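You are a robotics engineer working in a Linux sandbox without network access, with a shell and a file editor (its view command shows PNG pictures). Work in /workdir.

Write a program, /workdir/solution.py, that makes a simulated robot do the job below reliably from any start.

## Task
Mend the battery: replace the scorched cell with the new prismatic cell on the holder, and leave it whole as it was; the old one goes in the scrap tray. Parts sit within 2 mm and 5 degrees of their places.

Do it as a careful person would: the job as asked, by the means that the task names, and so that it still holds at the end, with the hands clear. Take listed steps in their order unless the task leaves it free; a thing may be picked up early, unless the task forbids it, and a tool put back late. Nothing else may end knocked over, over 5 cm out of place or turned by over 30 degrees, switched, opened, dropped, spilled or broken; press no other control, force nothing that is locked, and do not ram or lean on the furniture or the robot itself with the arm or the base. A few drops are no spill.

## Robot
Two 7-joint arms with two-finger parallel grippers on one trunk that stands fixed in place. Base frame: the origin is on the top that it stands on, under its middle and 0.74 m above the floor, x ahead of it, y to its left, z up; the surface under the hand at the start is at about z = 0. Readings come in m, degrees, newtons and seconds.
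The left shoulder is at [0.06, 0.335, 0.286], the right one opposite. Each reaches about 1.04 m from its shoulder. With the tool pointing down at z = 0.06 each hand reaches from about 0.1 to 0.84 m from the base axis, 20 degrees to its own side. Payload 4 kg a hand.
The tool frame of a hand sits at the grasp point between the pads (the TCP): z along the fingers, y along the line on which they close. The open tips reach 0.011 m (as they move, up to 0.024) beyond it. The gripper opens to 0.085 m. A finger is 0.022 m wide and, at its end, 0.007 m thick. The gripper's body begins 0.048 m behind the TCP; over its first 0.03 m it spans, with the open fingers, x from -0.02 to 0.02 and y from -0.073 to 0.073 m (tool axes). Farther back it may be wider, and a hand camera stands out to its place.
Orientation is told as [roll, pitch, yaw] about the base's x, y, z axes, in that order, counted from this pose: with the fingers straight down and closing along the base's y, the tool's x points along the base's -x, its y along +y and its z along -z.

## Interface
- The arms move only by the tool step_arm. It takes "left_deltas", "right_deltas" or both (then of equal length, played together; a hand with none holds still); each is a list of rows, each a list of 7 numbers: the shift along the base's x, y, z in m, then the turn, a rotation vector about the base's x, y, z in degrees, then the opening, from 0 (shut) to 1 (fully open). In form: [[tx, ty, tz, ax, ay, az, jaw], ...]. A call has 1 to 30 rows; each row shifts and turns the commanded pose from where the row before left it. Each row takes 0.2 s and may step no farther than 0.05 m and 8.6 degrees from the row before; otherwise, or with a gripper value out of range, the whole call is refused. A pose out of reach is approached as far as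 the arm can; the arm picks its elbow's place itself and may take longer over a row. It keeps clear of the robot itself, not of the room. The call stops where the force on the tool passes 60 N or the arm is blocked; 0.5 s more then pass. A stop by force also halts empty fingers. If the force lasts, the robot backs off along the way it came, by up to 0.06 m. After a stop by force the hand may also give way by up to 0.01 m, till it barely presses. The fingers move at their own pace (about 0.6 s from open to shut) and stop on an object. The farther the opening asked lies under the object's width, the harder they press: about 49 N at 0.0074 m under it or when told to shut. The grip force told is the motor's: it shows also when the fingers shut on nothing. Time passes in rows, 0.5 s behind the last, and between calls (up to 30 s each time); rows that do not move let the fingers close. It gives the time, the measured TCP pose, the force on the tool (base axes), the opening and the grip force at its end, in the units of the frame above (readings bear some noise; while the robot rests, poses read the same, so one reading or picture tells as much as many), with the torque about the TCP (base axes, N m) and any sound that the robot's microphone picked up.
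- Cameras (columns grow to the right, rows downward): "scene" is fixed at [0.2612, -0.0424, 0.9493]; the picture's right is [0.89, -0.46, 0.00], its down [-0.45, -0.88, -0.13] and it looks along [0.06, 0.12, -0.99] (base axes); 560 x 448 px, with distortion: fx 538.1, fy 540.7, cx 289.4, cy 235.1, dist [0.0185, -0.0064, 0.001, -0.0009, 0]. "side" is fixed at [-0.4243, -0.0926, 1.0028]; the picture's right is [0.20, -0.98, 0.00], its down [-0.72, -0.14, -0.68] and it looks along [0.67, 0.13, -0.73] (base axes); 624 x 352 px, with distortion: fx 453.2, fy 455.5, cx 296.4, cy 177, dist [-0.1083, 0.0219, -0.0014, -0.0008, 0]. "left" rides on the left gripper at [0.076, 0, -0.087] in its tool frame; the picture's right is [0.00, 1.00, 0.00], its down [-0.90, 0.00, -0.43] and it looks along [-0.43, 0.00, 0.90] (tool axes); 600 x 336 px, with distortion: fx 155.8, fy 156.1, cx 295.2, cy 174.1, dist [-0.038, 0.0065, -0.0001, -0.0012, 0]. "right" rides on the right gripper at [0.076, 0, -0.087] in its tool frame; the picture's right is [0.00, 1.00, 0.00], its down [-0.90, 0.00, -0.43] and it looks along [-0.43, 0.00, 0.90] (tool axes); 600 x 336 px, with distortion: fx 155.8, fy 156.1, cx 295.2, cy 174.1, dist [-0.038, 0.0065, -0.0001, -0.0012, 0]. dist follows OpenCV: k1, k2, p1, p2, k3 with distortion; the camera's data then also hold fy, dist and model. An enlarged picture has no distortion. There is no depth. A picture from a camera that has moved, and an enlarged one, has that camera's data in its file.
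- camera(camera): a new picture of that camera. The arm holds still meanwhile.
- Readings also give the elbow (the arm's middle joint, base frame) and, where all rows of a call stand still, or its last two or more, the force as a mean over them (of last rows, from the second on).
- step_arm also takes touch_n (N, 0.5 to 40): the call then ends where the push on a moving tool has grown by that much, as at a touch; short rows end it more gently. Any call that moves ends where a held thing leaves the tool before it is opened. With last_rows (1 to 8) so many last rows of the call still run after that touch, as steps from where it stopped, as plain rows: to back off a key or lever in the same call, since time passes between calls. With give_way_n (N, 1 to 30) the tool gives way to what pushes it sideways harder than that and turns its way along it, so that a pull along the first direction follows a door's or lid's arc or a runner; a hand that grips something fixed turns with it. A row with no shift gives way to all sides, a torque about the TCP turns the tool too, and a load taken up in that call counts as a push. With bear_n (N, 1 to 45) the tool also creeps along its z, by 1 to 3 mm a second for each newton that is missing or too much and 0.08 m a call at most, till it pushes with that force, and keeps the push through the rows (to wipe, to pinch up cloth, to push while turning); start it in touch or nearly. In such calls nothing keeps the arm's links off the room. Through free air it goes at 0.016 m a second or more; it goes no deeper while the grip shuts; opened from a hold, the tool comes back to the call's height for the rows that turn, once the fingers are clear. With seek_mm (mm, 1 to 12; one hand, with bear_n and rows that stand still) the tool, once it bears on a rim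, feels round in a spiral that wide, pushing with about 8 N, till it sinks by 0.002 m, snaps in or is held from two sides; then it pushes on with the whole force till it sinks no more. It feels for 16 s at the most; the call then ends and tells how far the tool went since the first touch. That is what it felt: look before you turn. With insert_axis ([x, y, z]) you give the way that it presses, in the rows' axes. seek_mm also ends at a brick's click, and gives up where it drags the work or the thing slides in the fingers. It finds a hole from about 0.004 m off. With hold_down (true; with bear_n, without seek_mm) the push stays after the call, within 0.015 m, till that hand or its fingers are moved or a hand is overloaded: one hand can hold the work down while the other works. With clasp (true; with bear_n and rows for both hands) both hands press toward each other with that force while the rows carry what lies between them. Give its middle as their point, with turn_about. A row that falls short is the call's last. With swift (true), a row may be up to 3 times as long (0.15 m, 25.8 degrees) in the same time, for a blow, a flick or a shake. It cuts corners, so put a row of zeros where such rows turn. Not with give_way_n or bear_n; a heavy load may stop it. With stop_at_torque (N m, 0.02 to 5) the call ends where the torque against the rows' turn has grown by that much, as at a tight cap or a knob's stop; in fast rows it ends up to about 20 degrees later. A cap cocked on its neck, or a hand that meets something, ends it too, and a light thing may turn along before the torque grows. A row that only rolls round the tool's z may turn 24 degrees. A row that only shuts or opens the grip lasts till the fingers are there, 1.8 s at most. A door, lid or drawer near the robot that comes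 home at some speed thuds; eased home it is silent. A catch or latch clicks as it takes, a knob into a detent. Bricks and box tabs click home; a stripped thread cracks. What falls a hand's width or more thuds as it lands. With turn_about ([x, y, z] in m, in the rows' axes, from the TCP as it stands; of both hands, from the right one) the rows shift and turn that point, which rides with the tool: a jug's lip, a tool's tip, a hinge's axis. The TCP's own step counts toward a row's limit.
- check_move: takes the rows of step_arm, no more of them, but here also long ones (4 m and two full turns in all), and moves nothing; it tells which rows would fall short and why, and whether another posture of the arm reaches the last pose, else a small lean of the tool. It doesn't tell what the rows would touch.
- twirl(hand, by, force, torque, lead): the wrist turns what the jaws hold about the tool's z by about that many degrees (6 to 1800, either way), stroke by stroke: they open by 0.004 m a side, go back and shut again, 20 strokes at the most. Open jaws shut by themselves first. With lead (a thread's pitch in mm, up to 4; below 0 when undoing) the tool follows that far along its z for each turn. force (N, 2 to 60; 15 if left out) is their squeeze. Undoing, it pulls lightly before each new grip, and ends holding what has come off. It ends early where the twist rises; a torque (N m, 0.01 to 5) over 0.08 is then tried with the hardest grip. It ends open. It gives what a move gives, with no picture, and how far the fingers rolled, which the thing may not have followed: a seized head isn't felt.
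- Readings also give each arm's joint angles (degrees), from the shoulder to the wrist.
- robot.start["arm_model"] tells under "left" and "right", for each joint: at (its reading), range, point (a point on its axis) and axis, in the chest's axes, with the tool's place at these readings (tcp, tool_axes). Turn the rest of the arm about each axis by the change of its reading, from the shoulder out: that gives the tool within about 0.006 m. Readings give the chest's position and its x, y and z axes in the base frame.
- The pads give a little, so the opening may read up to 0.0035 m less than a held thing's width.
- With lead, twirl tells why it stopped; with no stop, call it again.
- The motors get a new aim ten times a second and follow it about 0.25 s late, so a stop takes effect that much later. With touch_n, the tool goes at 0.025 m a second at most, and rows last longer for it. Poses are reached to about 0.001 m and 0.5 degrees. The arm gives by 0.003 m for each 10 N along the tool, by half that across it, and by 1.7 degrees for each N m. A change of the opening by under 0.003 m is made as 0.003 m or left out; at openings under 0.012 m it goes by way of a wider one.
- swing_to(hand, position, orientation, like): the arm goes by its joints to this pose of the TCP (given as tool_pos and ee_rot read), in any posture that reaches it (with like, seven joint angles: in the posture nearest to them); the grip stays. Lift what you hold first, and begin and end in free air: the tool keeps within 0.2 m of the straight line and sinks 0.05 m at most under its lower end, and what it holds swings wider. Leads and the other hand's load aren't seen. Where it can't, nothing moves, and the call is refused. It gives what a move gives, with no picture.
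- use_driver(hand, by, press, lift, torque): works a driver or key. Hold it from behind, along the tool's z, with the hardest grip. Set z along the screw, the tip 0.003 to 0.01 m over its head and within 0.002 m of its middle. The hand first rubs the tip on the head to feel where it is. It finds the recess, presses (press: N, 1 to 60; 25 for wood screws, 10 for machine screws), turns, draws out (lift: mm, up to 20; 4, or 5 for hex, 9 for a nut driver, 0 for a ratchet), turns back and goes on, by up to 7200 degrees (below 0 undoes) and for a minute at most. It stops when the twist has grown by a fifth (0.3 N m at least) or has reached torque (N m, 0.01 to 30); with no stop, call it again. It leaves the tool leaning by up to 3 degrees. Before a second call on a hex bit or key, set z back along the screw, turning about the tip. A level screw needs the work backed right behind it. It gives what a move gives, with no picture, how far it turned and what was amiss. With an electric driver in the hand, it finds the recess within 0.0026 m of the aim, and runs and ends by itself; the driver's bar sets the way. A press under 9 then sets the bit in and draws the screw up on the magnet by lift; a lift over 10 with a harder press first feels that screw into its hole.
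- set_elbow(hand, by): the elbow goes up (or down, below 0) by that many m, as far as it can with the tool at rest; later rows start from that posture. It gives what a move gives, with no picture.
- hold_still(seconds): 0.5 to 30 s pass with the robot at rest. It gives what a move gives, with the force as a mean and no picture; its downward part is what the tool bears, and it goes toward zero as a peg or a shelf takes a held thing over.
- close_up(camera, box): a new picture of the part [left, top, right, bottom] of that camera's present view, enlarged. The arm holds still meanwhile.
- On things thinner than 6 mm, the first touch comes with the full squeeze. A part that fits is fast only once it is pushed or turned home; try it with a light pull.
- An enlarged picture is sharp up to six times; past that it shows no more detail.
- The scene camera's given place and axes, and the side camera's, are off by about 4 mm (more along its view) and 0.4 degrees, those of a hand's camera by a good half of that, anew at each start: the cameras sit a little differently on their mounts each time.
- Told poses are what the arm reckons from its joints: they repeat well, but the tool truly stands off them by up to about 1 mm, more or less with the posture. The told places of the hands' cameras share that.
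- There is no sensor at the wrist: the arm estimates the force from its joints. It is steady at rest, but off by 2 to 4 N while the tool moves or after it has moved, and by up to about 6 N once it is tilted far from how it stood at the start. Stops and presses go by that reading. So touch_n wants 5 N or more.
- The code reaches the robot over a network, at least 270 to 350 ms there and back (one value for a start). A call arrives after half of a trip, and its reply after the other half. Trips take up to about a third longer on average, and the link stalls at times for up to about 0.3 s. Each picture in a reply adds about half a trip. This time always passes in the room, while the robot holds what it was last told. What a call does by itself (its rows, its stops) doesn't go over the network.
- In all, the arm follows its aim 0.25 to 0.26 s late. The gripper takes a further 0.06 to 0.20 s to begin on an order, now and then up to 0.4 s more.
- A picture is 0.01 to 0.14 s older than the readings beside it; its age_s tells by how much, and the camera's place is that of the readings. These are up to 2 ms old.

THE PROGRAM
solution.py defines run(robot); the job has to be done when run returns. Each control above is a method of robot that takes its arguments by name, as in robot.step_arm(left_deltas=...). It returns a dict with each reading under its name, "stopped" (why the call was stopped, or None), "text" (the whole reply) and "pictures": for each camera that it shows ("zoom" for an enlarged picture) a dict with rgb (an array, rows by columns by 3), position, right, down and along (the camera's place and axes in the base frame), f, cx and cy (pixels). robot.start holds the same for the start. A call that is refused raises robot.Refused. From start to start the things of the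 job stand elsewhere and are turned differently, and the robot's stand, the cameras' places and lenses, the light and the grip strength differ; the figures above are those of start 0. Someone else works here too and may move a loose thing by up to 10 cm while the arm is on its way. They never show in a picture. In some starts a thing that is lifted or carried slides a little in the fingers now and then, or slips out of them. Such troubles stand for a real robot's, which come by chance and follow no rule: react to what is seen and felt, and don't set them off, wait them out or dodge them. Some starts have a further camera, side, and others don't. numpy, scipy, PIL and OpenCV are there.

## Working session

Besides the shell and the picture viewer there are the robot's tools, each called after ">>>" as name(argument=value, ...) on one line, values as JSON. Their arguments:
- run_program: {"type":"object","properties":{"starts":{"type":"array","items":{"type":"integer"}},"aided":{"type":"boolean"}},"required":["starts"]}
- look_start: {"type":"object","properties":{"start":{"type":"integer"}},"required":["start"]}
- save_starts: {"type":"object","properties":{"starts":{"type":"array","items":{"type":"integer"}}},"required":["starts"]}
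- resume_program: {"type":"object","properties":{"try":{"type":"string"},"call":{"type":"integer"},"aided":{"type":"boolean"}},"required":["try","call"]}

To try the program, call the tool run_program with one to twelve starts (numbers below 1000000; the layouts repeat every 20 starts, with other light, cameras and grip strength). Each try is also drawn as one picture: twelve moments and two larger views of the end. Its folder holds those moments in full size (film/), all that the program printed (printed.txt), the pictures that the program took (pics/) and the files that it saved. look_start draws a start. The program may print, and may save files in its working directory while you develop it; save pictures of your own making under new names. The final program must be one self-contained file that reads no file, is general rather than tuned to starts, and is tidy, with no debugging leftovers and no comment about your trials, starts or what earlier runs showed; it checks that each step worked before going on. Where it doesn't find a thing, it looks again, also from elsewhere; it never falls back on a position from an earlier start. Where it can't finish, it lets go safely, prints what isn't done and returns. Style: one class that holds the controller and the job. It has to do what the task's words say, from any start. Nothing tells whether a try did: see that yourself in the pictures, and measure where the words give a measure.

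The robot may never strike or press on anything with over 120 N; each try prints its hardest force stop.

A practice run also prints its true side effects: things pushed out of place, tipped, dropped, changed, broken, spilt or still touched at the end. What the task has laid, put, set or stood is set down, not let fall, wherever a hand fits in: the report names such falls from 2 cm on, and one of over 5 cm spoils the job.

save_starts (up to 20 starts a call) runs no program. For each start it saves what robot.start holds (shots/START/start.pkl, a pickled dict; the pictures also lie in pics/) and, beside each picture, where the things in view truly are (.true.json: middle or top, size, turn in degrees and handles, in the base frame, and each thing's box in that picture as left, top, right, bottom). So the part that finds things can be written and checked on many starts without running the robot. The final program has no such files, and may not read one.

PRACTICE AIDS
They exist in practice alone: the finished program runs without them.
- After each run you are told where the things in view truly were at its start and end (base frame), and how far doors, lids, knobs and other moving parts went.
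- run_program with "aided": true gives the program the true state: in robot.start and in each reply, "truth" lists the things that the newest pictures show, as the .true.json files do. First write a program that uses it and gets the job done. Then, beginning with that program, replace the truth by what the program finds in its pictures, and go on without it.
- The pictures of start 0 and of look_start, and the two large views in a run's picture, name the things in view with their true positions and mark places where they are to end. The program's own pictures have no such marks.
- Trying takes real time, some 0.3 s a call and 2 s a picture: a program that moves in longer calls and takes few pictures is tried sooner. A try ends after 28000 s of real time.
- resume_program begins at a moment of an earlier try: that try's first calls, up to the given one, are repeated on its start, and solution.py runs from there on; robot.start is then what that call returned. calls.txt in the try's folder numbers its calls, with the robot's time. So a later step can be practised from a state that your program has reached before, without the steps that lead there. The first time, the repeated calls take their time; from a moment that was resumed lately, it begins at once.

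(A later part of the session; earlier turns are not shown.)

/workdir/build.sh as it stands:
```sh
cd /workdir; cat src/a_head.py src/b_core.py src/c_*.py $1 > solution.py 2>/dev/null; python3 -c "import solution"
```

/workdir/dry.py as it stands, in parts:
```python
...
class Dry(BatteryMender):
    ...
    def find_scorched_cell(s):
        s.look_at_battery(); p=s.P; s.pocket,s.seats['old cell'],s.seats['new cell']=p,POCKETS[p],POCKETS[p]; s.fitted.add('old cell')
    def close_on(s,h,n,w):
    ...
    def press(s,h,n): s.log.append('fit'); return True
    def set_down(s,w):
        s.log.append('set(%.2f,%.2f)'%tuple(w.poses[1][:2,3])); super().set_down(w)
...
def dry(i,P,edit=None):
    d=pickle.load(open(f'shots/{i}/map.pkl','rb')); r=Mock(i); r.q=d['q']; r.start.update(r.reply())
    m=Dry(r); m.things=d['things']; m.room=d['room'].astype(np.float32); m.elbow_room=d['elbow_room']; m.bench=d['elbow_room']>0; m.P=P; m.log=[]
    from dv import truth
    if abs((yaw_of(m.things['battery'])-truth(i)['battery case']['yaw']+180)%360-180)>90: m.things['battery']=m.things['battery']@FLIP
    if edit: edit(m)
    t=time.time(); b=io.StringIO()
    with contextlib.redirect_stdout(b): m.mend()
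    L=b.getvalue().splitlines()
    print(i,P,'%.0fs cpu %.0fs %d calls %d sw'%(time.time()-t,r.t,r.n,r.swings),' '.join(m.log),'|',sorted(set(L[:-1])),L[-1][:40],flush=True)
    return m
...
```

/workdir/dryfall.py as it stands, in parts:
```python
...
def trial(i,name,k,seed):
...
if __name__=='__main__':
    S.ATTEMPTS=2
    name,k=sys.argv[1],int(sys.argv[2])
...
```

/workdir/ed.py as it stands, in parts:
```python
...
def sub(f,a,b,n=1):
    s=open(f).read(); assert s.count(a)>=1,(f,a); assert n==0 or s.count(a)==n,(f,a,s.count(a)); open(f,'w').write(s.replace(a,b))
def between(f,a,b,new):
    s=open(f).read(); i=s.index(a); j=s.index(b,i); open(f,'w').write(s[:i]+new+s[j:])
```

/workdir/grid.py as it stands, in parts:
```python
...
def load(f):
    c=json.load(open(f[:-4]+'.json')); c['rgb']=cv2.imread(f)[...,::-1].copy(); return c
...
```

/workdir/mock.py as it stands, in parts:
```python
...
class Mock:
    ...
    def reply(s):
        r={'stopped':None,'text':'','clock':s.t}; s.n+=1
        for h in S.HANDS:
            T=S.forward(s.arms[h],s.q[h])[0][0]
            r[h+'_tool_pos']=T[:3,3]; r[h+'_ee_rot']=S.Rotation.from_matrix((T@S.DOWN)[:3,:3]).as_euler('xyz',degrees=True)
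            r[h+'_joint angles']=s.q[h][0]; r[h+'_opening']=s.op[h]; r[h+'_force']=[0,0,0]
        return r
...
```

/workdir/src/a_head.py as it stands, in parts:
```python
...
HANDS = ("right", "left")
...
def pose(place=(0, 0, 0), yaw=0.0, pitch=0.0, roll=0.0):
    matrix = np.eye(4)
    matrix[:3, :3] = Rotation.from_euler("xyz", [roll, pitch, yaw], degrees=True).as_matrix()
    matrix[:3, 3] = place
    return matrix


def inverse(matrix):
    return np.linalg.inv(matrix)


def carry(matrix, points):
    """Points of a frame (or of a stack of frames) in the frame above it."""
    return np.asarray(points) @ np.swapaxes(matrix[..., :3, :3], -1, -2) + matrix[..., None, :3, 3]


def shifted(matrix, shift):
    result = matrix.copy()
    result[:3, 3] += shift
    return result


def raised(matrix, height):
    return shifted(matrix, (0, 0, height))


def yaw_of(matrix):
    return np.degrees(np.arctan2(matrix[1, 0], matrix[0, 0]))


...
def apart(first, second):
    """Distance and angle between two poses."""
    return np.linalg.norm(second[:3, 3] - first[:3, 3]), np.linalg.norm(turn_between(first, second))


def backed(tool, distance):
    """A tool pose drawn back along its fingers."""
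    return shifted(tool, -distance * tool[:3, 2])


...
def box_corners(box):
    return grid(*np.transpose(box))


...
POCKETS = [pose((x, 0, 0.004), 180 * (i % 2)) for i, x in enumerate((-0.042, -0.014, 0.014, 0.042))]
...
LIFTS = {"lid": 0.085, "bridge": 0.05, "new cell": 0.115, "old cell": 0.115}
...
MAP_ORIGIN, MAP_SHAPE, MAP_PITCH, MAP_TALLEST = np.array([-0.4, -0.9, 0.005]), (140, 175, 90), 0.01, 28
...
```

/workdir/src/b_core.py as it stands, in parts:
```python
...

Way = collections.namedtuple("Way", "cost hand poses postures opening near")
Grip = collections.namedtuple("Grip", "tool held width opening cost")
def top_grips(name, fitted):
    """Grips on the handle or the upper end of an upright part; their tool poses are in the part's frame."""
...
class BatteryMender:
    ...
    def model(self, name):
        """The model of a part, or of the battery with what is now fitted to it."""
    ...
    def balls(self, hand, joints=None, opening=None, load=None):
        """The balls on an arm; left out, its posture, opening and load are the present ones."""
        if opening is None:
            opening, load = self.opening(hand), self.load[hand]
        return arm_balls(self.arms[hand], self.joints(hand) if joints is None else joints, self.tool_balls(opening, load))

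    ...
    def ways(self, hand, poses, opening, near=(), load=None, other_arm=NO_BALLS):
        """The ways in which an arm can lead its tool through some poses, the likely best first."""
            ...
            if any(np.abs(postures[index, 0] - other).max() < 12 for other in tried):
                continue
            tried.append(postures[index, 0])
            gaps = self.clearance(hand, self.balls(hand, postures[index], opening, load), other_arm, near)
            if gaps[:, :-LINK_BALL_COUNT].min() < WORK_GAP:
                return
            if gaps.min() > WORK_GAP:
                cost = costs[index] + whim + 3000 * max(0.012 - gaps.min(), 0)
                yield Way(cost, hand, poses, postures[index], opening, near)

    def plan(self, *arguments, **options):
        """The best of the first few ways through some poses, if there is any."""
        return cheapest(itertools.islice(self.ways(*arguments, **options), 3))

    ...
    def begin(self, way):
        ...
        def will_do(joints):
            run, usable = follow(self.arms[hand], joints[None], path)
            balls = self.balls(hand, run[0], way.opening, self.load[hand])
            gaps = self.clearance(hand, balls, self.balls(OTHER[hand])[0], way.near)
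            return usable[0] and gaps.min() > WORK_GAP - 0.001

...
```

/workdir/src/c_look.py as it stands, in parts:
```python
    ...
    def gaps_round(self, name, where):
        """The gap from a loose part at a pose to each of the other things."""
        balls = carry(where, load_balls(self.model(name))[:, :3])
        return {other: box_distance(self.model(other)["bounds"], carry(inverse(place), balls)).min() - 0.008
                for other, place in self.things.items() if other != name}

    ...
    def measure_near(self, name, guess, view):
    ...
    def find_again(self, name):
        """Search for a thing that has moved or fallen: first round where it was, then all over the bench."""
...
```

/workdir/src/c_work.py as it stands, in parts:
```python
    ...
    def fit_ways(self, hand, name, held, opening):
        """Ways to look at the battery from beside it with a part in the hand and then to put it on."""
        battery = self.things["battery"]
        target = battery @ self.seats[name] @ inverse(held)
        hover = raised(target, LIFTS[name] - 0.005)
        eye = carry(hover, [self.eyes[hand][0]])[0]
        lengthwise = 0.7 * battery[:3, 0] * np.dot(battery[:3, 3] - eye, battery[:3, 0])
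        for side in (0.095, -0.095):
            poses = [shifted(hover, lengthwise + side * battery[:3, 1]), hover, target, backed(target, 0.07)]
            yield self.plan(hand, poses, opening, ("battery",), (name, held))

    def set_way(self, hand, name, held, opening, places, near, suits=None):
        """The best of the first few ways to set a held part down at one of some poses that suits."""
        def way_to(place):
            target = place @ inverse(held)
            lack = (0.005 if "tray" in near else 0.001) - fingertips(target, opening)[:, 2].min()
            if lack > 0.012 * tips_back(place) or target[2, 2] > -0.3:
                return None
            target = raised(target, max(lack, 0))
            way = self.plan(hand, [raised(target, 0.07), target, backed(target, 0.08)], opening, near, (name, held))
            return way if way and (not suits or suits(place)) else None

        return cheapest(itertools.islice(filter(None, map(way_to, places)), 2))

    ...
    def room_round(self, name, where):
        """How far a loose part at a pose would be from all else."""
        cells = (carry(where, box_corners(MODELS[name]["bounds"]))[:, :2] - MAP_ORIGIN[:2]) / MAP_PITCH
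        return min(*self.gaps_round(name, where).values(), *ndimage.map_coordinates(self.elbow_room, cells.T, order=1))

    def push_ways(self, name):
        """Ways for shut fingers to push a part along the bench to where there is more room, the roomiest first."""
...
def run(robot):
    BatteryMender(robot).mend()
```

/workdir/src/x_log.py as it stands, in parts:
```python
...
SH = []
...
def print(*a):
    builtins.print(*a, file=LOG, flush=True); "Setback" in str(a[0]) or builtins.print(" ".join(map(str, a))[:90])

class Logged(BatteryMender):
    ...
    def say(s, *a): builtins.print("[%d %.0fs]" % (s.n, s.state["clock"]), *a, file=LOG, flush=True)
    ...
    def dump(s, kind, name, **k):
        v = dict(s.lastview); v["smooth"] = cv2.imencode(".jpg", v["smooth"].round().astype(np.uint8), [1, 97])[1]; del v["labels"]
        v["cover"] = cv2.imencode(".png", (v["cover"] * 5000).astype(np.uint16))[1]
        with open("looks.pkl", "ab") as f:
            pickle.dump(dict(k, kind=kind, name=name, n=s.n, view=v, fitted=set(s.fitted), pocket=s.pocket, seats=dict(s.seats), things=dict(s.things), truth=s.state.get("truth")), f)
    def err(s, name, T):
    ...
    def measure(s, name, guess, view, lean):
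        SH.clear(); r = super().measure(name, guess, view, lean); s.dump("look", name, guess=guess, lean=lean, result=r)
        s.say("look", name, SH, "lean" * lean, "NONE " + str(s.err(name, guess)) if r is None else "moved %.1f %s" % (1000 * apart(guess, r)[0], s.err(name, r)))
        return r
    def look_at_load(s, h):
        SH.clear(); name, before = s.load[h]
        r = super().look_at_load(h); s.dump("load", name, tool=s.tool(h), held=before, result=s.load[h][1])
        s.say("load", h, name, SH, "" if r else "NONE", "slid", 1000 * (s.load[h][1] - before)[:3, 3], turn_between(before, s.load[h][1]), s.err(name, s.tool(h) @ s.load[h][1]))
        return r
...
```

```bash
cd /workdir && cat src/a_head.py | tail -n +421
```

```text
    return labels


def project(view, points):
    """Pixels and depths of points; what lies beside or behind the lens goes far off the picture."""
    local = (points - view["eye"]) @ view["axes"].T
    depth = local[..., 2]
    x, y = (local[..., axis] / np.maximum(depth, 1e-4) for axis in (0, 1))
    square = x * x + y * y
    k1, k2, p1, p2 = view["dist"][:4]
    gain = np.where(square < 9, 1 + k1 * square + k2 * square ** 2, 10)
    x, y = (x * gain + 2 * p1 * x * y + p2 * (square + 2 * x * x),
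            y * gain + 2 * p2 * x * y + p1 * (square + 2 * y * y))
    return np.clip(np.stack([x, y], -1) * view["focal"] + view["centre"], -1e4, 1e4), depth


def labels_at(view, points):
    """The colour seen at each point, or -1 where it is off the picture or behind the robot."""
    pixels, depth = project(view, points)
    column, row = (np.rint(pixels[..., axis]).astype(np.int32) for axis in (0, 1))
    height, width = view["labels"].shape
    seen = (column >= 0) & (column < width) & (row >= 0) & (row < height) & (depth > 0)
    column, row = column * seen, row * seen
    return np.where(seen & (view["cover"][row, column] > depth), view["labels"][row, column].astype(np.int8), -1)


def outline_in(view, points):
    return cv2.convexHull(np.rint(project(view, points)[0]).astype(np.int32))


def explained(view, model, where):
    """A view in which a known thing hides what is behind it, and its own colours are raised by KNOWN."""
    points, normals = carry(where, model["spots"][:, :3]), model["spots"][:, 3:6] @ where[:3, :3].T
    pixels, depths = project(view, points)
    shown = np.flatnonzero((((view["eye"] - points) * normals).sum(1) > 0) & (depths > 0.02))
    expected, cover = np.full_like(view["labels"], GREEN), np.full_like(view["cover"], 9)
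    for index in shown[np.argsort(-depths[shown])]:
        pixel, size = np.rint(pixels[index]).astype(int).tolist(), round(view["focal"][0] * 0.004 / depths[index])
        cv2.circle(expected, pixel, size, model["spots"][index, 6], -1)
        cv2.circle(cover, pixel, size, depths[index] + 0.006, -1)
    labels = view["labels"].copy()
    for colour in set(model["spots"][:, 6]):
        labels[(cv2.dilate((expected == colour).astype(np.uint8), np.ones((5, 5))) > 0) & (labels == colour)] += KNOWN
    return dict(view, labels=labels, cover=np.minimum(view["cover"], cover))


def agreements():
    """How well a label that is seen (column; the last is for unseen) speaks for a colour of a model (row)."""
    table = np.c_[1.2 * np.eye(KNOWN) - 0.2, 1.2 * np.eye(KNOWN) - 1, np.zeros(KNOWN)]
    table[:, GREEN], table[WHITE, GREY] = -1, 0
    return table


def match_scores(model, poses, views, count, surroundings=1.0):
    """How well the model's colours, and the bare mat round it, fit the pictures at each pose."""
    rng, table = np.random.default_rng(0), agreements()
    spots = model["spots"][rng.permutation(len(model["spots"]))[:count]]
    low, high = model["bounds"]
    halo = rng.uniform(low - 0.03, high + 0.03, (20 * count, 3))
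    gap = box_distance(model["bounds"], halo)
    halo = halo[(gap > 0.004) & (gap < 0.016)][:count // 2]
    total, weight = np.zeros(len(poses)), np.zeros(len(poses))
    for view in views:
        eye = carry(inverse(poses), view["eye"][None])
        sight = eye - spots[:, :3]
        facing = np.maximum((sight * spots[:, 3:6]).sum(-1) / np.linalg.norm(sight, axis=-1), 0)
        seen = labels_at(view, carry(poses, spots[:, :3]))
        inner = (table[spots[:, 6].astype(int), seen] * facing).sum(1) / facing.sum(1)
        shown = ((seen >= 0) * facing).sum(1) / facing.sum(1)
        around = labels_at(view, carry(poses, halo))
        clear = (around >= 0) & ~box_hides(model["bounds"], halo, eye)
        outer = (clear * ((around == model["colour"]) + 0.25 * ~is_bare(around))).sum(1) / (clear.sum(1) + 1)
        total += inner - surroundings * shown * outer
        weight += shown
    return total / (weight + 0.3)


def is_bare(labels):
    return (labels == GREEN) | (labels >= KNOWN)


def best_apart(model, poses, views):
    """The few poses that match best and differ clearly from each other."""
    scores = np.concatenate([match_scores(model, poses[i:i + 2000], views, 70) for i in range(0, len(poses), 2000)])
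    chosen = []
    for candidate in poses[np.argsort(-scores)[:300]]:
        gaps = [apart(candidate, other) for other in chosen]
        if len(chosen) < 8 and all(distance > 0.03 or angle > 45 for distance, angle in gaps):
            chosen.append(candidate)
    return chosen


def ranked(matches):
    return sorted(matches, key=lambda match: -match[0])


def search(model, rests, views, places):
    """The best matches (score, pose) of a model that lies in one of its rests on one of the places."""
    turns, poses = np.array([pose(yaw=yaw) for yaw in range(0, 360, 20)]), []
    for rest in rests:
        middles = places + (0, 0, carry(rest, model["bounds"]).mean(0)[2])
        seen = np.array([labels_at(view, middles) for view in views])
        for place in places[np.sum(seen == model["colour"], 0) > 2 * is_bare(seen).sum(0)]:
            poses.append(pose(place) @ turns @ rest)
    return ranked(polish(model, guess, views) for guess in best_apart(model, np.vstack(poses), views)) if poses else []


def search_freely(model, views, spot):
    """The best matches (score, pose) of a model that lies near a spot in any way, leaning or wedged."""
    axes = [*(middle + np.arange(-0.06, 0.061, 0.006) for middle in spot[:2]), np.arange(0.004, 0.16, 0.006)]
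    seen = np.array([labels_at(view, grid(*axes)) for view in views])
    votes = np.sum(seen == model["colour"], 0) - 1.5 * is_bare(seen).sum(0)
    middle = grid(*axes)[ndimage.gaussian_filter(votes.reshape([len(axis) for axis in axes]), 2).argmax()]
    rng, poses = np.random.default_rng(0), np.tile(np.eye(4), (16000, 1, 1))
    poses[:, :3, :3] = Rotation.from_quat(rng.normal(size=(len(poses), 4))).as_matrix()
    poses[:, :3, 3] = rng.normal(middle, 0.008, (len(poses), 3))
    poses = poses @ pose(-model["bounds"].mean(0))
    best = ranked(tumble(model, guess, views) for guess in best_apart(model, poses, views))[0][1]
    return ranked(tumble(model, twin, views) for twin in half_turns(model, best))


def half_turns(model, where):
    """A pose and the three others in which a model's body fills the same space."""
    middle = pose(model["boxes"][0].mean(0))
    return [where @ middle @ turn @ inverse(middle) for turn in (pose(), FLIP, pose(pitch=180), pose(roll=180))]


def polish(model, guess, views):
    """Slide and turn a pose on the bench till it matches best."""
    for reach in (0.008, 0.004, 0.004, 0.002):
        middle = carry(guess, model["bounds"]).mean(0) * (1, 1, 0)
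        moves = [pose(middle + (x * reach, y * reach, 0), 1000 * reach * turn) @ pose(-middle)
                 for x, y, turn in itertools.product((0, -1, 1), repeat=3)]
        poses = np.array(moves) @ guess
        scores = match_scores(model, poses, views, 400)
        guess = poses[scores.argmax()]
    return scores.max(), guess


def tumble(model, guess, views):
    """Move and tip a pose freely till it matches best, for a thing that leans on another."""
    rng, middle = np.random.default_rng(0), pose(model["bounds"].mean(0))
    for reach in (0.008, 0.008, 0.006, 0.004, 0.003, 0.002, 0.001):
        changes = np.vstack([np.zeros(6), rng.normal(0, reach, (250, 6))])
        poses = guess @ middle @ np.array([pose(each[:3], *1500 * each[3:]) for each in changes]) @ inverse(middle)
        scores = match_scores(model, poses, views, 300)
        guess = poses[scores.argmax()]
    return scores.max(), guess


def find_edges(model, where, view, reach, outline_only):
    """For each edge point in sight: the point, its pixel direction across the edge, the pixel at
    which the picture shows the edge (NaN if it doesn't) and the pixels per metre across it."""
    edges = model["edges"]
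    eye = carry(inverse(where), view["eye"][None])[0]
    sight = eye - edges[:, :3]
    sight /= np.linalg.norm(sight, axis=1, keepdims=True)
    boxed = edges[:, 11] > 0
    next_face = (sight * edges[:, 6:9]).sum(1)
    keep = ((sight * edges[:, 3:6]).sum(1) > 0.15) & (boxed | (not outline_only))
    keep &= ~(boxed & (next_face > 0) & ((edges[:, 9] == edges[:, 10]) | (next_face < 0.1)))
    for box in model["boxes"]:
        keep &= ~box_hides(box, edges[:, :3] + 0.0003 * edges[:, 3:6], eye)
    edges, sight = edges[keep], sight[keep]
    corner = edges[:, 3:6] + edges[:, 6:9]
    grazed = np.cross(sight, (0, 0, 1))
    grazed *= np.sign((grazed * corner).sum(1, keepdims=True)) / np.linalg.norm(grazed, axis=1, keepdims=True)
    edges[:, :3] += edges[:, 12:] * (grazed - corner)
    edges = edges[labels_at(view, carry(where, edges[:, :3])) >= 0]
    pixel, along, out = (project(view, carry(where, edges[:, :3] + 1e-4 * way))[0] for way in
                         (0, np.cross(edges[:, 3:6], edges[:, 6:9]), edges[:, 6:9]))
    across = (along - pixel)[:, ::-1] * (1, -1)
    across /= np.linalg.norm(across, axis=1, keepdims=True)
    across *= np.sign(((out - pixel) * across).sum(1, keepdims=True))
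    scale = view["focal"][0] / project(view, carry(where, edges[:, :3]))[1]
    if not len(edges):
        return edges[:, :3], across, pixel, scale
    steps = np.arange(-1, 1.001, 0.5 / (span := np.ceil(reach * scale.max()) + 4)) * span
    x, y = np.moveaxis(pixel[:, None] + steps[:, None] * across[:, None], -1, 0).astype(np.float32)
    profile = cv2.remap(view["smooth"], x, y, cv2.INTER_LINEAR, borderMode=cv2.BORDER_REPLICATE)
    labels = cv2.remap(view["labels"], x, y, cv2.INTER_NEAREST, borderMode=cv2.BORDER_REPLICATE) % KNOWN
    slope = np.linalg.norm(np.roll(profile, -1, 1) - np.roll(profile, 1, 1), axis=-1)
    before, after = np.roll(slope, 1, 1), np.roll(slope, -1, 1)
    inner, outer = np.roll(labels, 4, 1), np.roll(labels, -4, 1)
    fits = (inner == edges[:, 9:10]) & (outer != edges[:, 9:10]) & (slope >= before) & (slope > after) & (slope > 6)
    fits &= np.abs(steps) <= reach * scale[:, None] + 1
    best = (fits * np.sqrt(slope) * np.exp(-(steps / (reach * scale[:, None] + 1)) ** 2)).argmax(1)
    rows = np.arange(len(edges))
    a, b, c = before[rows, best], slope[rows, best], after[rows, best]
    offset = steps[best] + 0.25 * (a - c) / np.minimum(a - 2 * b + c, -1e-6)
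    return edges[:, :3], across, pixel + np.where(fits[rows, best], offset, np.nan)[:, None] * across, scale


def fit_edges(model, guess, views, leeway, reach=0.005):
    """Move a pose till the model's edges lie on those of the pictures.

    leeway tells how far the pose may be off, along and about its own x, y and z.  Gives the pose and
    the share of the edge points in sight that were found where they belong.
    """
    leeway = np.array(leeway, float)

    def moved(change):
        return guess @ pose(change[:3] * leeway[:3], *(change[3:] * leeway[3:])[::-1])

    def misses(change, found):
        return np.concatenate([((project(view, carry(moved(change), points))[0] - pixel) * across).sum(1) / scale
                               for view, (points, across, pixel, scale) in zip(views, found)])

    change = np.zeros(6)
    for turn, span in enumerate((reach, reach * 0.6, 0.002, 0.0015, 0.001, 0.001)):
        found = [find_edges(model, moved(change), view, span, turn < 2 and reach > 0.003) for view in views]
        for spread in (span, span / 2, span / 4):
            miss = misses(change, found)
            good = np.isfinite(miss)
            slopes = np.array([misses(change + 0.01 * axis, found) - miss for axis in np.eye(6)]).T[good] / 0.01
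            weights = 1 / (1 + (miss[good] / spread) ** 2) ** 2 / span ** 2
            change -= np.linalg.solve(slopes.T @ (weights[:, None] * slopes) + np.eye(6),
                                      slopes.T @ (weights * miss[good]) + change)
    miss = np.abs(misses(change, found))
    return moved(change), np.sum(miss < 0.0006) / max(len(miss), 40)


def fit_in_hand(model, tool, held, view):
    """The pose of a part that is held between the pads, where it may have slid or turned; None if unclear."""
    spin = np.abs(held[:3, :3].T)
    leeway = np.r_[spin @ (0.004, 0.001, 0.006), spin @ (0.3, 4, 0.3)]
    slides = grid(np.arange(-0.03, 0.031, 0.005), np.arange(-0.012, 0.03, 0.004), np.arange(-40, 41, 8))
    slid = tool @ np.array([pose((x, 0, z), pitch=pitch) for x, z, pitch in slides]) @ held
    fits = []
    for guess in (tool @ held, *slid[np.argsort(-match_scores(model, slid, [view], 300))[:4]]):
        where, share = fit_edges(model, guess, [view], leeway)
        distance, angle = apart(tool @ held, where)
        doubt = min(15 * distance + 0.01 * angle, 0.25)
        if share > LEAST_SHARE + doubt / 2:
            fits.append((share + match_scores(model, where[None], [view], 400)[0] - doubt, where))
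    return ranked(fits)[0][1] if fits else None


def eye_error(views, openings):
    """How far a hand's camera sits from its given place, from the grey sides of its finger pads.

    The views are given in the tool frame.  The long edges of the pads tell the error across the
    fingers, their ends the error along them.
    """
    def contrasts(errors, outward, back, gap):
        """The change of colour across points of the pads' sides, for each of the errors."""
        result = []
        for (view, opening), side in itertools.product(zip(views, openings), (-1, 1)):
            points = grid([0.011], opening / 2 + np.array(outward), tip_reach(opening) - np.array(back))
            shades = []
            for shift in (np.array(gap), -np.array(gap)):
                pixels = project(view, (points + shift) * (1, side, 1) - errors[:, None])[0].astype(np.float32)
                shades.append(cv2.remap(view["smooth"], pixels, None, cv2.INTER_LINEAR, None, cv2.BORDER_REPLICATE))
            result.append(np.log((shades[0] + 20) / (shades[1] + 20)))
        return np.concatenate(result, 1)

    def strength(changes):
        return np.minimum(np.abs(changes).max(-1), 0.6).mean(1)

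    error, along = np.zeros(3), np.linspace(0.013, 0.027, 8)
    for step, gap in ((0.0004, 0.0004), (0.00005, 0.0002)):
        errors = error + step * grid(np.arange(-30, 31), np.arange(-25, 26), [0])
        inner = np.minimum(contrasts(errors, [0.0016], along, (0, gap, 0)), 0.9).mean((1, 2))
        error = errors[(2 * inner + strength(contrasts(errors, [0.0068], along, (0, gap, 0)))).argmax()]
    errors = error + grid([0], [0], np.arange(-0.014, 0.014, 0.0001))
    tips = strength(contrasts(errors, [0.0008, 0.0025, 0.004, 0.0055], [0.004], (0, 0, 0.0004)))
    return errors[tips.argmax()]


def carve(views):
    """Heights in map cells of all that stands on the mat, and the cells that were never seen through."""
    cells = MAP_ORIGIN + MAP_PITCH * grid(*map(np.arange, (*MAP_SHAPE[:2], MAP_TALLEST)))
    solid = np.ones(len(cells), bool)
    for view in views:
        mat = cv2.erode((view["labels"] == GREEN).astype(np.uint8), np.ones((3, 3)))
        solid[solid] = labels_at(dict(view, labels=mat), cells[solid]) != 1
    solid = solid.reshape(*MAP_SHAPE[:2], -1)
    return np.cumprod(solid, axis=2).sum(2), solid


def bench_of(heights):
    """The map cells inside the outline of the mat."""
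    patches = ndimage.label(ndimage.binary_opening(heights == 0, iterations=2))[0]
    mat = patches == np.bincount(patches[patches > 0], minlength=1).argmax()
    outline = cv2.convexHull(np.argwhere(mat)[:, ::-1].astype(np.int32))
    return cv2.fillConvexPoly(np.zeros(heights.shape, np.uint8), outline, 1) > 0
```

```bash
cd /workdir && cat ed.py && python3 - <<'EOF'
from ed import *
X='src/x_log.py'
between(X,'    def measure(s, name, guess, view, lean):','    def look_at_load(s, h):','''    def measure_near(s, name, guess, view):
        SH.clear(); r = super().measure_near(name, guess, view); s.dump("look", name, guess=guess, lean=False, result=r)
        s.say("look", name, SH, "NONE " + str(s.err(name, guess)) if r is None else "moved %.1f %s" % (1000 * apart(guess, r)[0], s.err(name, r)))
        return r
    def inspect(s, name, guess):
        SH.clear(); r = super().inspect(name, guess)
        s.say("inspect", name, guess[:3, 3] * 1000, SH, "NONE " + str(s.err(name, guess)) if r is None else s.err(name, r))
        return r
    def push_clear(s, name):
        s.say("push_clear", name); super().push_clear(name); s.say("pushed", name not in s.things)
''')
EOF
sed -n 40,55p src/x_log.py
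cat > t3.py <<'EOF'
from dryfall import *
import sys
name,k,seed=sys.argv[1],int(sys.argv[2]),int(sys.argv[3])
S.ATTEMPTS=1
m=trial(seed%20,name,k,seed)
w=m.things[name]
print('room',m.room_round(name,w),m.gaps_round(name,w))
for yaw in range(0,360,30):
    print(yaw,[round(m.room_round(name,shifted(w,pose(yaw=yaw)[:3,0]*r)),3) for r in (.01,.03,.05,.07,.09,.13)])
print(next(m.push_ways(name),None))
print({k:(v[:2,3].round(3),round(yaw_of(v))) for k,v in m.things.items()})
EOF
OMP_NUM_THREADS=1 python3 t3.py bridge 1 11
```

```text
H,C,L,W='src/a_head.py','src/b_core.py','src/c_look.py','src/c_work.py'
def sub(f,a,b,n=1):
    s=open(f).read(); assert s.count(a)>=1,(f,a); assert n==0 or s.count(a)==n,(f,a,s.count(a)); open(f,'w').write(s.replace(a,b))
def between(f,a,b,new):
    s=open(f).read(); i=s.index(a); j=s.index(b,i); open(f,'w').write(s[:i]+new+s[j:])
    def measure_near(s, name, guess, view):
        SH.clear(); r = super().measure_near(name, guess, view); s.dump("look", name, guess=guess, lean=False, result=r)
        s.say("look", name, SH, "NONE " + str(s.err(name, guess)) if r is None else "moved %.1f %s" % (1000 * apart(guess, r)[0], s.err(name, r)))
        return r
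    def inspect(s, name, guess):
        SH.clear(); r = super().inspect(name, guess)
        s.say("inspect", name, guess[:3, 3] * 1000, SH, "NONE " + str(s.err(name, guess)) if r is None else s.err(name, r))
        return r
    def push_clear(s, name):
        s.say("push_clear", name); super().push_clear(name); s.say("pushed", name not in s.things)
    def look_at_load(s, h):
        SH.clear(); name, before = s.load[h]
        r = super().look_at_load(h); s.dump("load", name, tool=s.tool(h), held=before, result=s.load[h][1])
        s.say("load", h, name, SH, "" if r else "NONE", "slid", 1000 * (s.load[h][1] - before)[:3, 3], turn_between(before, s.load[h][1]), s.err(name, s.tool(h) @ s.load[h][1]))
        return r
FAIL 11 bridge 1 11 at 0.53 -0.13 ('battery',) 1s cpu  | ['Setback: no hand could get at the bridge where it lay']
room 0.016302168567102638 {'battery': np.float64(0.020939115271782733), 'tray': np.float64(0.2913572005330917), 'holder': np.float64(0.04730745538555177)}
0 [np.float64(0.01), np.float64(0.001), np.float64(0.0), np.float64(0.0), np.float64(0.0), np.float64(0.0)]
30 [np.float64(0.008), np.float64(0.0), np.float64(0.0), np.float64(0.0), np.float64(0.0), np.float64(0.0)]
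60 [np.float64(0.008), np.float64(0.0), np.float64(0.0), np.float64(0.0), np.float64(0.0), np.float64(0.0)]
90 [np.float64(0.009), np.float64(0.0), np.float64(-0.011), np.float64(-0.003), np.float64(0.0), np.float64(0.0)]
120 [np.float64(0.013), np.float64(-0.005), np.float64(-0.011), np.float64(-0.022), np.float64(-0.029), np.float64(-0.005)]
150 [np.float64(0.011), np.float64(-0.008), np.float64(-0.013), np.float64(-0.022), np.float64(-0.031), np.float64(-0.027)]
180 [np.float64(0.013), np.float64(0.003), np.float64(-0.011), np.float64(-0.012), np.float64(-0.022), np.float64(-0.032)]
210 [np.float64(0.017), np.float64(0.01), np.float64(0.004), np.float64(0.002), np.float64(0.004), np.float64(0.006)]
240 [np.float64(0.022), np.float64(0.026), np.float64(0.029), np.float64(0.023), np.float64(0.016), np.float64(0.009)]
270 [np.float64(0.024), np.float64(0.024), np.float64(0.009), np.float64(-0.005), np.float64(-0.009), np.float64(-0.019)]
300 [np.float64(0.02), np.float64(0.018), np.float64(-0.002), np.float64(-0.009), np.float64(-0.016), np.float64(-0.016)]
330 [np.float64(0.016), np.float64(0.011), np.float64(0.008), np.float64(0.008), np.float64(0.005), np.float64(0.001)]
None
{'battery': (array([ 0.426, -0.108]), 26), 'tray': (array([0.2  , 0.088]), -46), 'holder': (array([ 0.532, -0.274]), -50), 'bridge': (array([ 0.527, -0.127]), 50)}
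```

```bash
cd /workdir && cat >> t3.py <<'EOF'
img=np.zeros((*MAP_SHAPE[:2],3),np.uint8)
img[m.elbow_room>0]=(40,110,60)
h=(m.room<=0).sum(2)
img[h>0]=np.stack([np.clip(80+h[h>0]*6,0,255)]*3,1)
img=cv2.resize(img,None,fx=8,fy=8,interpolation=0)
def px(P): return np.rint(((P[:,:2]-MAP_ORIGIN[:2])/MAP_PITCH+.5)*8)[:,::-1].astype(np.int32)
for n,T in m.things.items():
    cv2.polylines(img,[cv2.convexHull(px(carry(T,box_corners(m.model(n)['bounds']))))],True,(0,200,255) if n==name else (255,200,0),2)
cv2.imwrite('v/a.png',img[::-1,::-1][150:850,250:1150])
EOF
OMP_NUM_THREADS=1 python3 t3.py bridge 1 11 >/dev/null
```

```text
(no output)
```

View /workdir/v/a.png

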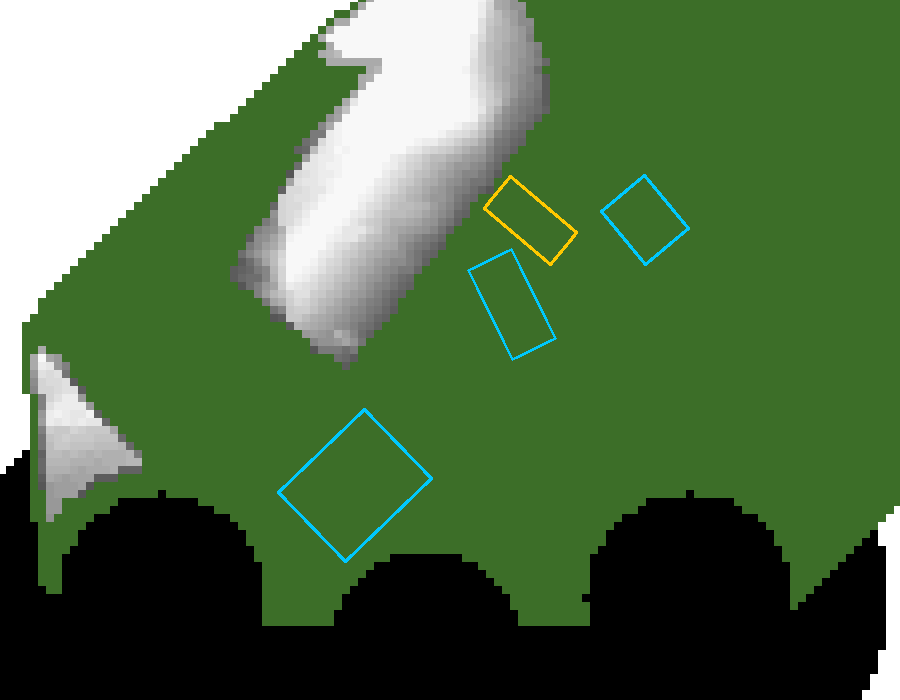

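```bash
cd /workdir && python3 - <<'EOF'
from ed import *
sub('dry.py','    def set_down(s,w):','''    def find_again(s,n): s.things[n]=s.last_seen[n]; s.log.append('pushed(%.2f,%.2f)'%tuple(s.things[n][:2,3]))
    def set_down(s,w):''')
sub('dryfall.py','S.ATTEMPTS=2','S.ATTEMPTS=4')
EOF
sh build.sh; export OMP_NUM_THREADS=1; (timeout 500 python3 dryfall.py bridge 1 0 20 > o1.txt 2>&1 &); timeout 500 python3 dryfall.py lid 3 0 12 > o2.txt 2>&1; sleep 5; cut -c1-250 o1.txt o2.txt
```

```text
FAIL 0 bridge 1 0 at 0.44 0.02 ('battery', 'tray') 2s cpu  | ['Setback: no hand could get at the bridge where it lay']
OK   1 bridge 1 1 at 0.27 0.02  1s cpu bridge:r0 set(0.30,-0.06) bridge:r0 fit | []
OK   2 bridge 1 2 at 0.30 0.12  2s cpu bridge:r0 set(0.20,0.07) bridge:r0 fit | []
OK   3 bridge 1 3 at 0.52 -0.55  2s cpu bridge:r15 set(0.38,-0.17) bridge:l15 fit | []
OK   4 bridge 1 4 at 0.23 0.06  2s cpu bridge:r0 set(0.32,0.22) bridge:r0 fit | []
FAIL 5 bridge 1 5 at 0.36 -0.03  149s cpu bridge:l15 set(0.31,-0.12) bridge:r0 set(0.30,-0.02) bridge:r0 set(0.31,-0.10) bridge:r0 set(0.30,-0.02) bridge:r0 set(0.31,-0.11) bridge:l0 set(0.28,-0.03) bridge:l0 set(0.32,-0.13) bridge:l0 set(0.29,-0.05)
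OK   6 bridge 1 6 at 0.33 0.07  2s cpu bridge:l0 set(0.32,0.21) bridge:r0 fit | []
OK   7 bridge 1 7 at 0.26 -0.16  2s cpu bridge:l0 set(0.19,0.07) bridge:r0 fit | []
OK   8 bridge 1 8 at 0.28 -0.54  5s cpu bridge:r0 set(0.46,0.05) bridge:l0 fit | []
OK   9 bridge 1 9 at 0.27 -0.16  2s cpu bridge:l0 set(0.46,0.08) bridge:l0 fit | []
OK   10 bridge 1 10 at 0.20 -0.21  1s cpu bridge:l0 set(0.39,-0.29) bridge:r0 fit | []
FAIL 11 bridge 1 11 at 0.53 -0.13 ('battery',) 3s cpu  | ['Setback: no hand could get at the bridge where it lay']
OK   12 bridge 1 12 at 0.25 -0.22  1s cpu bridge:l0 set(0.35,-0.30) bridge:l0 fit | []
OK   13 bridge 1 13 at 0.22 -0.03  1s cpu bridge:l0 set(0.53,0.11) bridge:l0 fit | []
OK   14 bridge 1 14 at 0.35 -0.05  2s cpu bridge:l0 set(0.29,-0.11) bridge:r0 fit | []
OK   15 bridge 1 15 at 0.12 -0.13  2s cpu bridge:l0 set(0.41,0.22) bridge:l0 fit | []
OK   16 bridge 1 16 at 0.45 0.35  1s cpu bridge:l0 set(0.49,0.28) bridge:l0 fit | []
OK   17 bridge 1 17 at 0.37 -0.45  2s cpu bridge:r0 set(0.35,-0.25) bridge:l15 fit | []
OK   18 bridge 1 18 at 0.20 -0.10  2s cpu pushed(0.24,-0.06) bridge:l0 set(0.39,0.23) bridge:l0 fit | ['Setback: no hand could get at the bridge where it lay']
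OK   19 bridge 1 19 at 0.46 0.23  1s cpu bridge:l0 set(0.51,0.16) bridge:l0 fit | []
OK   0 lid 3 0 at 0.31 0.21  18s cpu lid:l50 set(0.24,0.17) lid:r0 fit | []
OK   1 lid 3 1 at 0.27 0.02  17s cpu lid:r50 set(0.30,-0.13) lid:r0 fit | []
OK   2 lid 3 2 at 0.27 0.15  17s cpu lid:l50 set(0.23,0.11) lid:r0 fit | []
OK   3 lid 3 3 at 0.15 -0.10  9s cpu lid:l50 set(0.37,-0.18) lid:l0 fit | []
OK   4 lid 3 4 at 0.26 0.07  16s cpu lid:r50 set(0.28,0.21) lid:r0 fit | []
FAIL 5 lid 3 5 at 0.26 -0.13  268s cpu lid:r50 set(0.34,-0.21) lid:l0 set(0.30,-0.05) lid:r0 set(0.32,-0.13) lid:r0 set(0.30,-0.05) lid:r0 set(0.32,-0.13) lid:l0 set(0.29,-0.03) lid:l0 set(0.31,-0.11) lid:r0 set(0.29,-0.03) lid:r0 set(0.31,-0.11) lid
OK   6 lid 3 6 at 0.32 -0.18  29s cpu lid:r50 set(0.31,0.25) lid:r0 fit | []
OK   7 lid 3 7 at 0.26 -0.16  24s cpu lid:r50 set(0.28,-0.22) lid:l0 fit | []
OK   8 lid 3 8 at 0.28 -0.54  26s cpu lid:r0 set(0.47,0.05) lid:r50 set(0.48,0.12) lid:l0 fit | []
OK   9 lid 3 9 at 0.26 -0.29  22s cpu lid:l0 set(0.46,0.08) lid:l50 set(0.49,0.07) lid:r0 fit | []
OK   10 lid 3 10 at 0.20 -0.21  12s cpu lid:r50 set(0.61,-0.12) lid:r0 fit | []
OK   11 lid 3 11 at 0.20 -0.05  15s cpu lid:l50 set(0.39,-0.32) lid:r0 fit | []
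```

```bash
cd /workdir && cat > t4.py <<'EOF'
from dry import *
i=int(sys.argv[1])
d=pickle.load(open(f'shots/{i}/map.pkl','rb')); r=Mock(i); r.q=d['q']; r.start.update(r.reply())
m=Dry(r); m.things=d['things']; m.room=d['room'].astype(np.float32); m.elbow_room=d['elbow_room']; m.bench=d['elbow_room']>0; m.log=[]
m.pocket=2; m.seats['old cell']=m.seats['new cell']=POCKETS[2]; m.things.pop('new cell')
for name,fitted in (('new cell',set()),('bridge',{'new cell'}),('lid',{'new cell','bridge'})):
    m.fitted=fitted
    for g in list(top_grips(name,False))[:10]:
        for hand in HANDS:
            battery=m.things['battery']; held=g.held; opening=g.width+.022
            target = battery @ m.seats[name] @ inverse(held)
            hover = raised(target, LIFTS[name] - 0.005)
            base=bool(m.plan(hand,[hover,target,backed(target,.07)],opening,('battery',),(name,held)))
            if base: print(name,hand,round(g.cost/1.2),[bool(w) for w in m.fit_ways(hand,name,held,opening)])
img=np.zeros((*MAP_SHAPE[:2],3),np.uint8)
img[m.elbow_room>0]=(40,110,60)
h=(m.room<=0).sum(2)
img[h>0]=np.stack([np.clip(80+h[h>0]*6,0,255)]*3,1)
img=cv2.resize(img,None,fx=8,fy=8,interpolation=0)
def px(P): return np.rint(((P[:,:2]-MAP_ORIGIN[:2])/MAP_PITCH+.5)*8)[:,::-1].astype(np.int32)
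for n,T in m.things.items():
    cv2.polylines(img,[cv2.convexHull(px(carry(T,box_corners(m.model(n)['bounds']))))],True,(255,200,0),2)
cv2.imwrite('v/a.png',img[::-1,::-1][150:850,250:1150])
EOF
OMP_NUM_THREADS=1 python3 t4.py 5
```

```text
new cell right 0 [True, True]
new cell left 0 [True, True]
new cell right 0 [True, False]
new cell left 0 [True, False]
new cell left 15 [True, True]
new cell right 15 [True, False]
new cell left 15 [True, False]
new cell left 15 [True, False]
new cell left 30 [True, True]
new cell left 30 [True, False]
```

View /workdir/v/a.png

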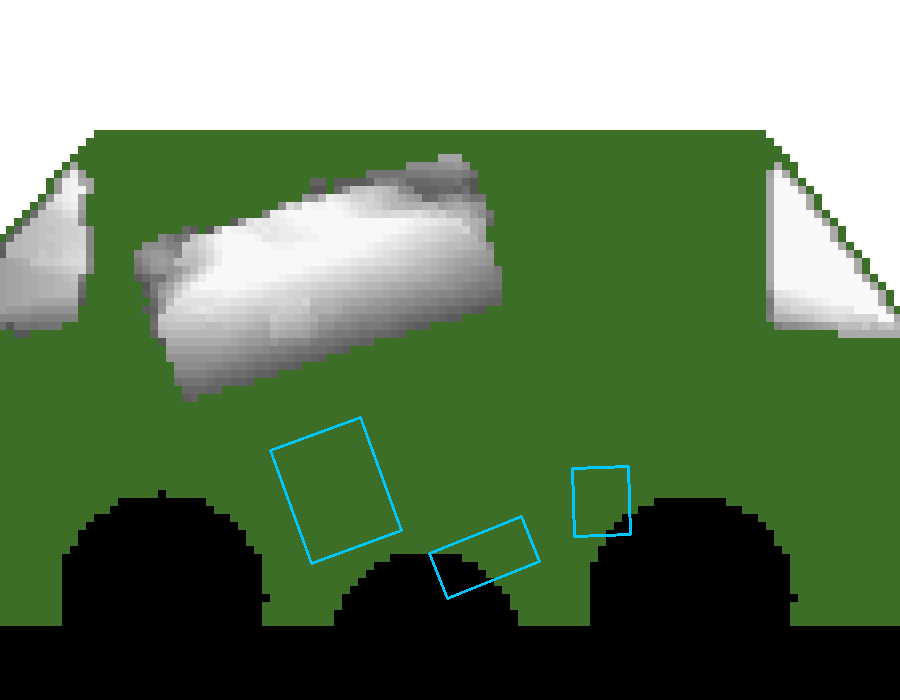

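```bash
cd /workdir && python3 - <<'EOF'
from ed import *
sub(C,'"cost hand poses postures opening near")','"cost hand poses postures opening near load")')
sub(C,'yield Way(cost, hand, poses, postures[index], opening, near)','yield Way(cost, hand, poses, postures[index], opening, near, load)')
sub(C,'balls = self.balls(hand, run[0], way.opening, self.load[hand])','balls = self.balls(hand, run[0], way.opening, way.load)')
between(W,'        for side in (0.095, -0.095):','    def set_way','''        for side in (0.095, -0.095):
            beside = shifted(hover, lengthwise + side * battery[:3, 1])
            if next(self.ways(hand, [beside], opening, ("battery",), (name, held)), None):
                yield self.plan(hand, [beside, hover, target, backed(target, 0.07)], opening, ("battery",))

''')
EOF
sh build.sh; export OMP_NUM_THREADS=1; python3 dryfall.py bridge 1 5 6 | cut -c1-200; python3 t3.py bridge 1 0
```

```text
OK   5 bridge 1 5 at 0.36 -0.03  1s cpu bridge:l15 set(0.31,-0.12) bridge:l0 fit | []
FAIL 0 bridge 1 0 at 0.44 0.02 ('battery', 'tray') 1s cpu  | ['Setback: no hand could get at the bridge where it lay']
room 0.010893802822581346 {'battery': np.float64(0.012761973875544598), 'tray': np.float64(0.01486729507937102), 'holder': np.float64(0.18291989210062837)}
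0 [np.float64(0.002), np.float64(-0.0), np.float64(-0.01), np.float64(-0.004), np.float64(0.0), np.float64(0.0)]
30 [np.float64(0.006), np.float64(-0.011), np.float64(-0.018), np.float64(-0.022), np.float64(-0.02), np.float64(-0.008)]
60 [np.float64(0.005), np.float64(-0.014), np.float64(-0.022), np.float64(-0.022), np.float64(-0.022), np.float64(-0.022)]
90 [np.float64(0.006), np.float64(-0.011), np.float64(-0.018), np.float64(-0.022), np.float64(-0.022), np.float64(-0.022)]
120 [np.float64(0.008), np.float64(-0.0), np.float64(-0.01), np.float64(-0.014), np.float64(-0.02), np.float64(-0.014)]
150 [np.float64(0.004), np.float64(-0.002), np.float64(-0.011), np.float64(-0.017), np.float64(-0.022), np.float64(-0.015)]
180 [np.float64(0.004), np.float64(-0.011), np.float64(-0.012), np.float64(-0.022), np.float64(-0.031), np.float64(-0.023)]
210 [np.float64(0.004), np.float64(-0.009), np.float64(-0.015), np.float64(-0.022), np.float64(-0.032), np.float64(-0.028)]
240 [np.float64(0.003), np.float64(-0.009), np.float64(-0.011), np.float64(-0.011), np.float64(-0.016), np.float64(-0.022)]
270 [np.float64(0.002), np.float64(0.0), np.float64(0.0), np.float64(0.0), np.float64(0.0), np.float64(0.0)]
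300 [np.float64(0.001), np.float64(0.0), np.float64(0.0), np.float64(0.0), np.float64(0.0), np.float64(0.0)]
330 [np.float64(0.001), np.float64(0.0), np.float64(0.0), np.float64(0.0), np.float64(0.0), np.float64(0.0)]
None
{'battery': (array([ 0.36 , -0.012]), 78), 'tray': (array([0.458, 0.154]), 150), 'holder': (array([ 0.22 , -0.104]), 48), 'bridge': (array([0.439, 0.02 ]), 112)}
```

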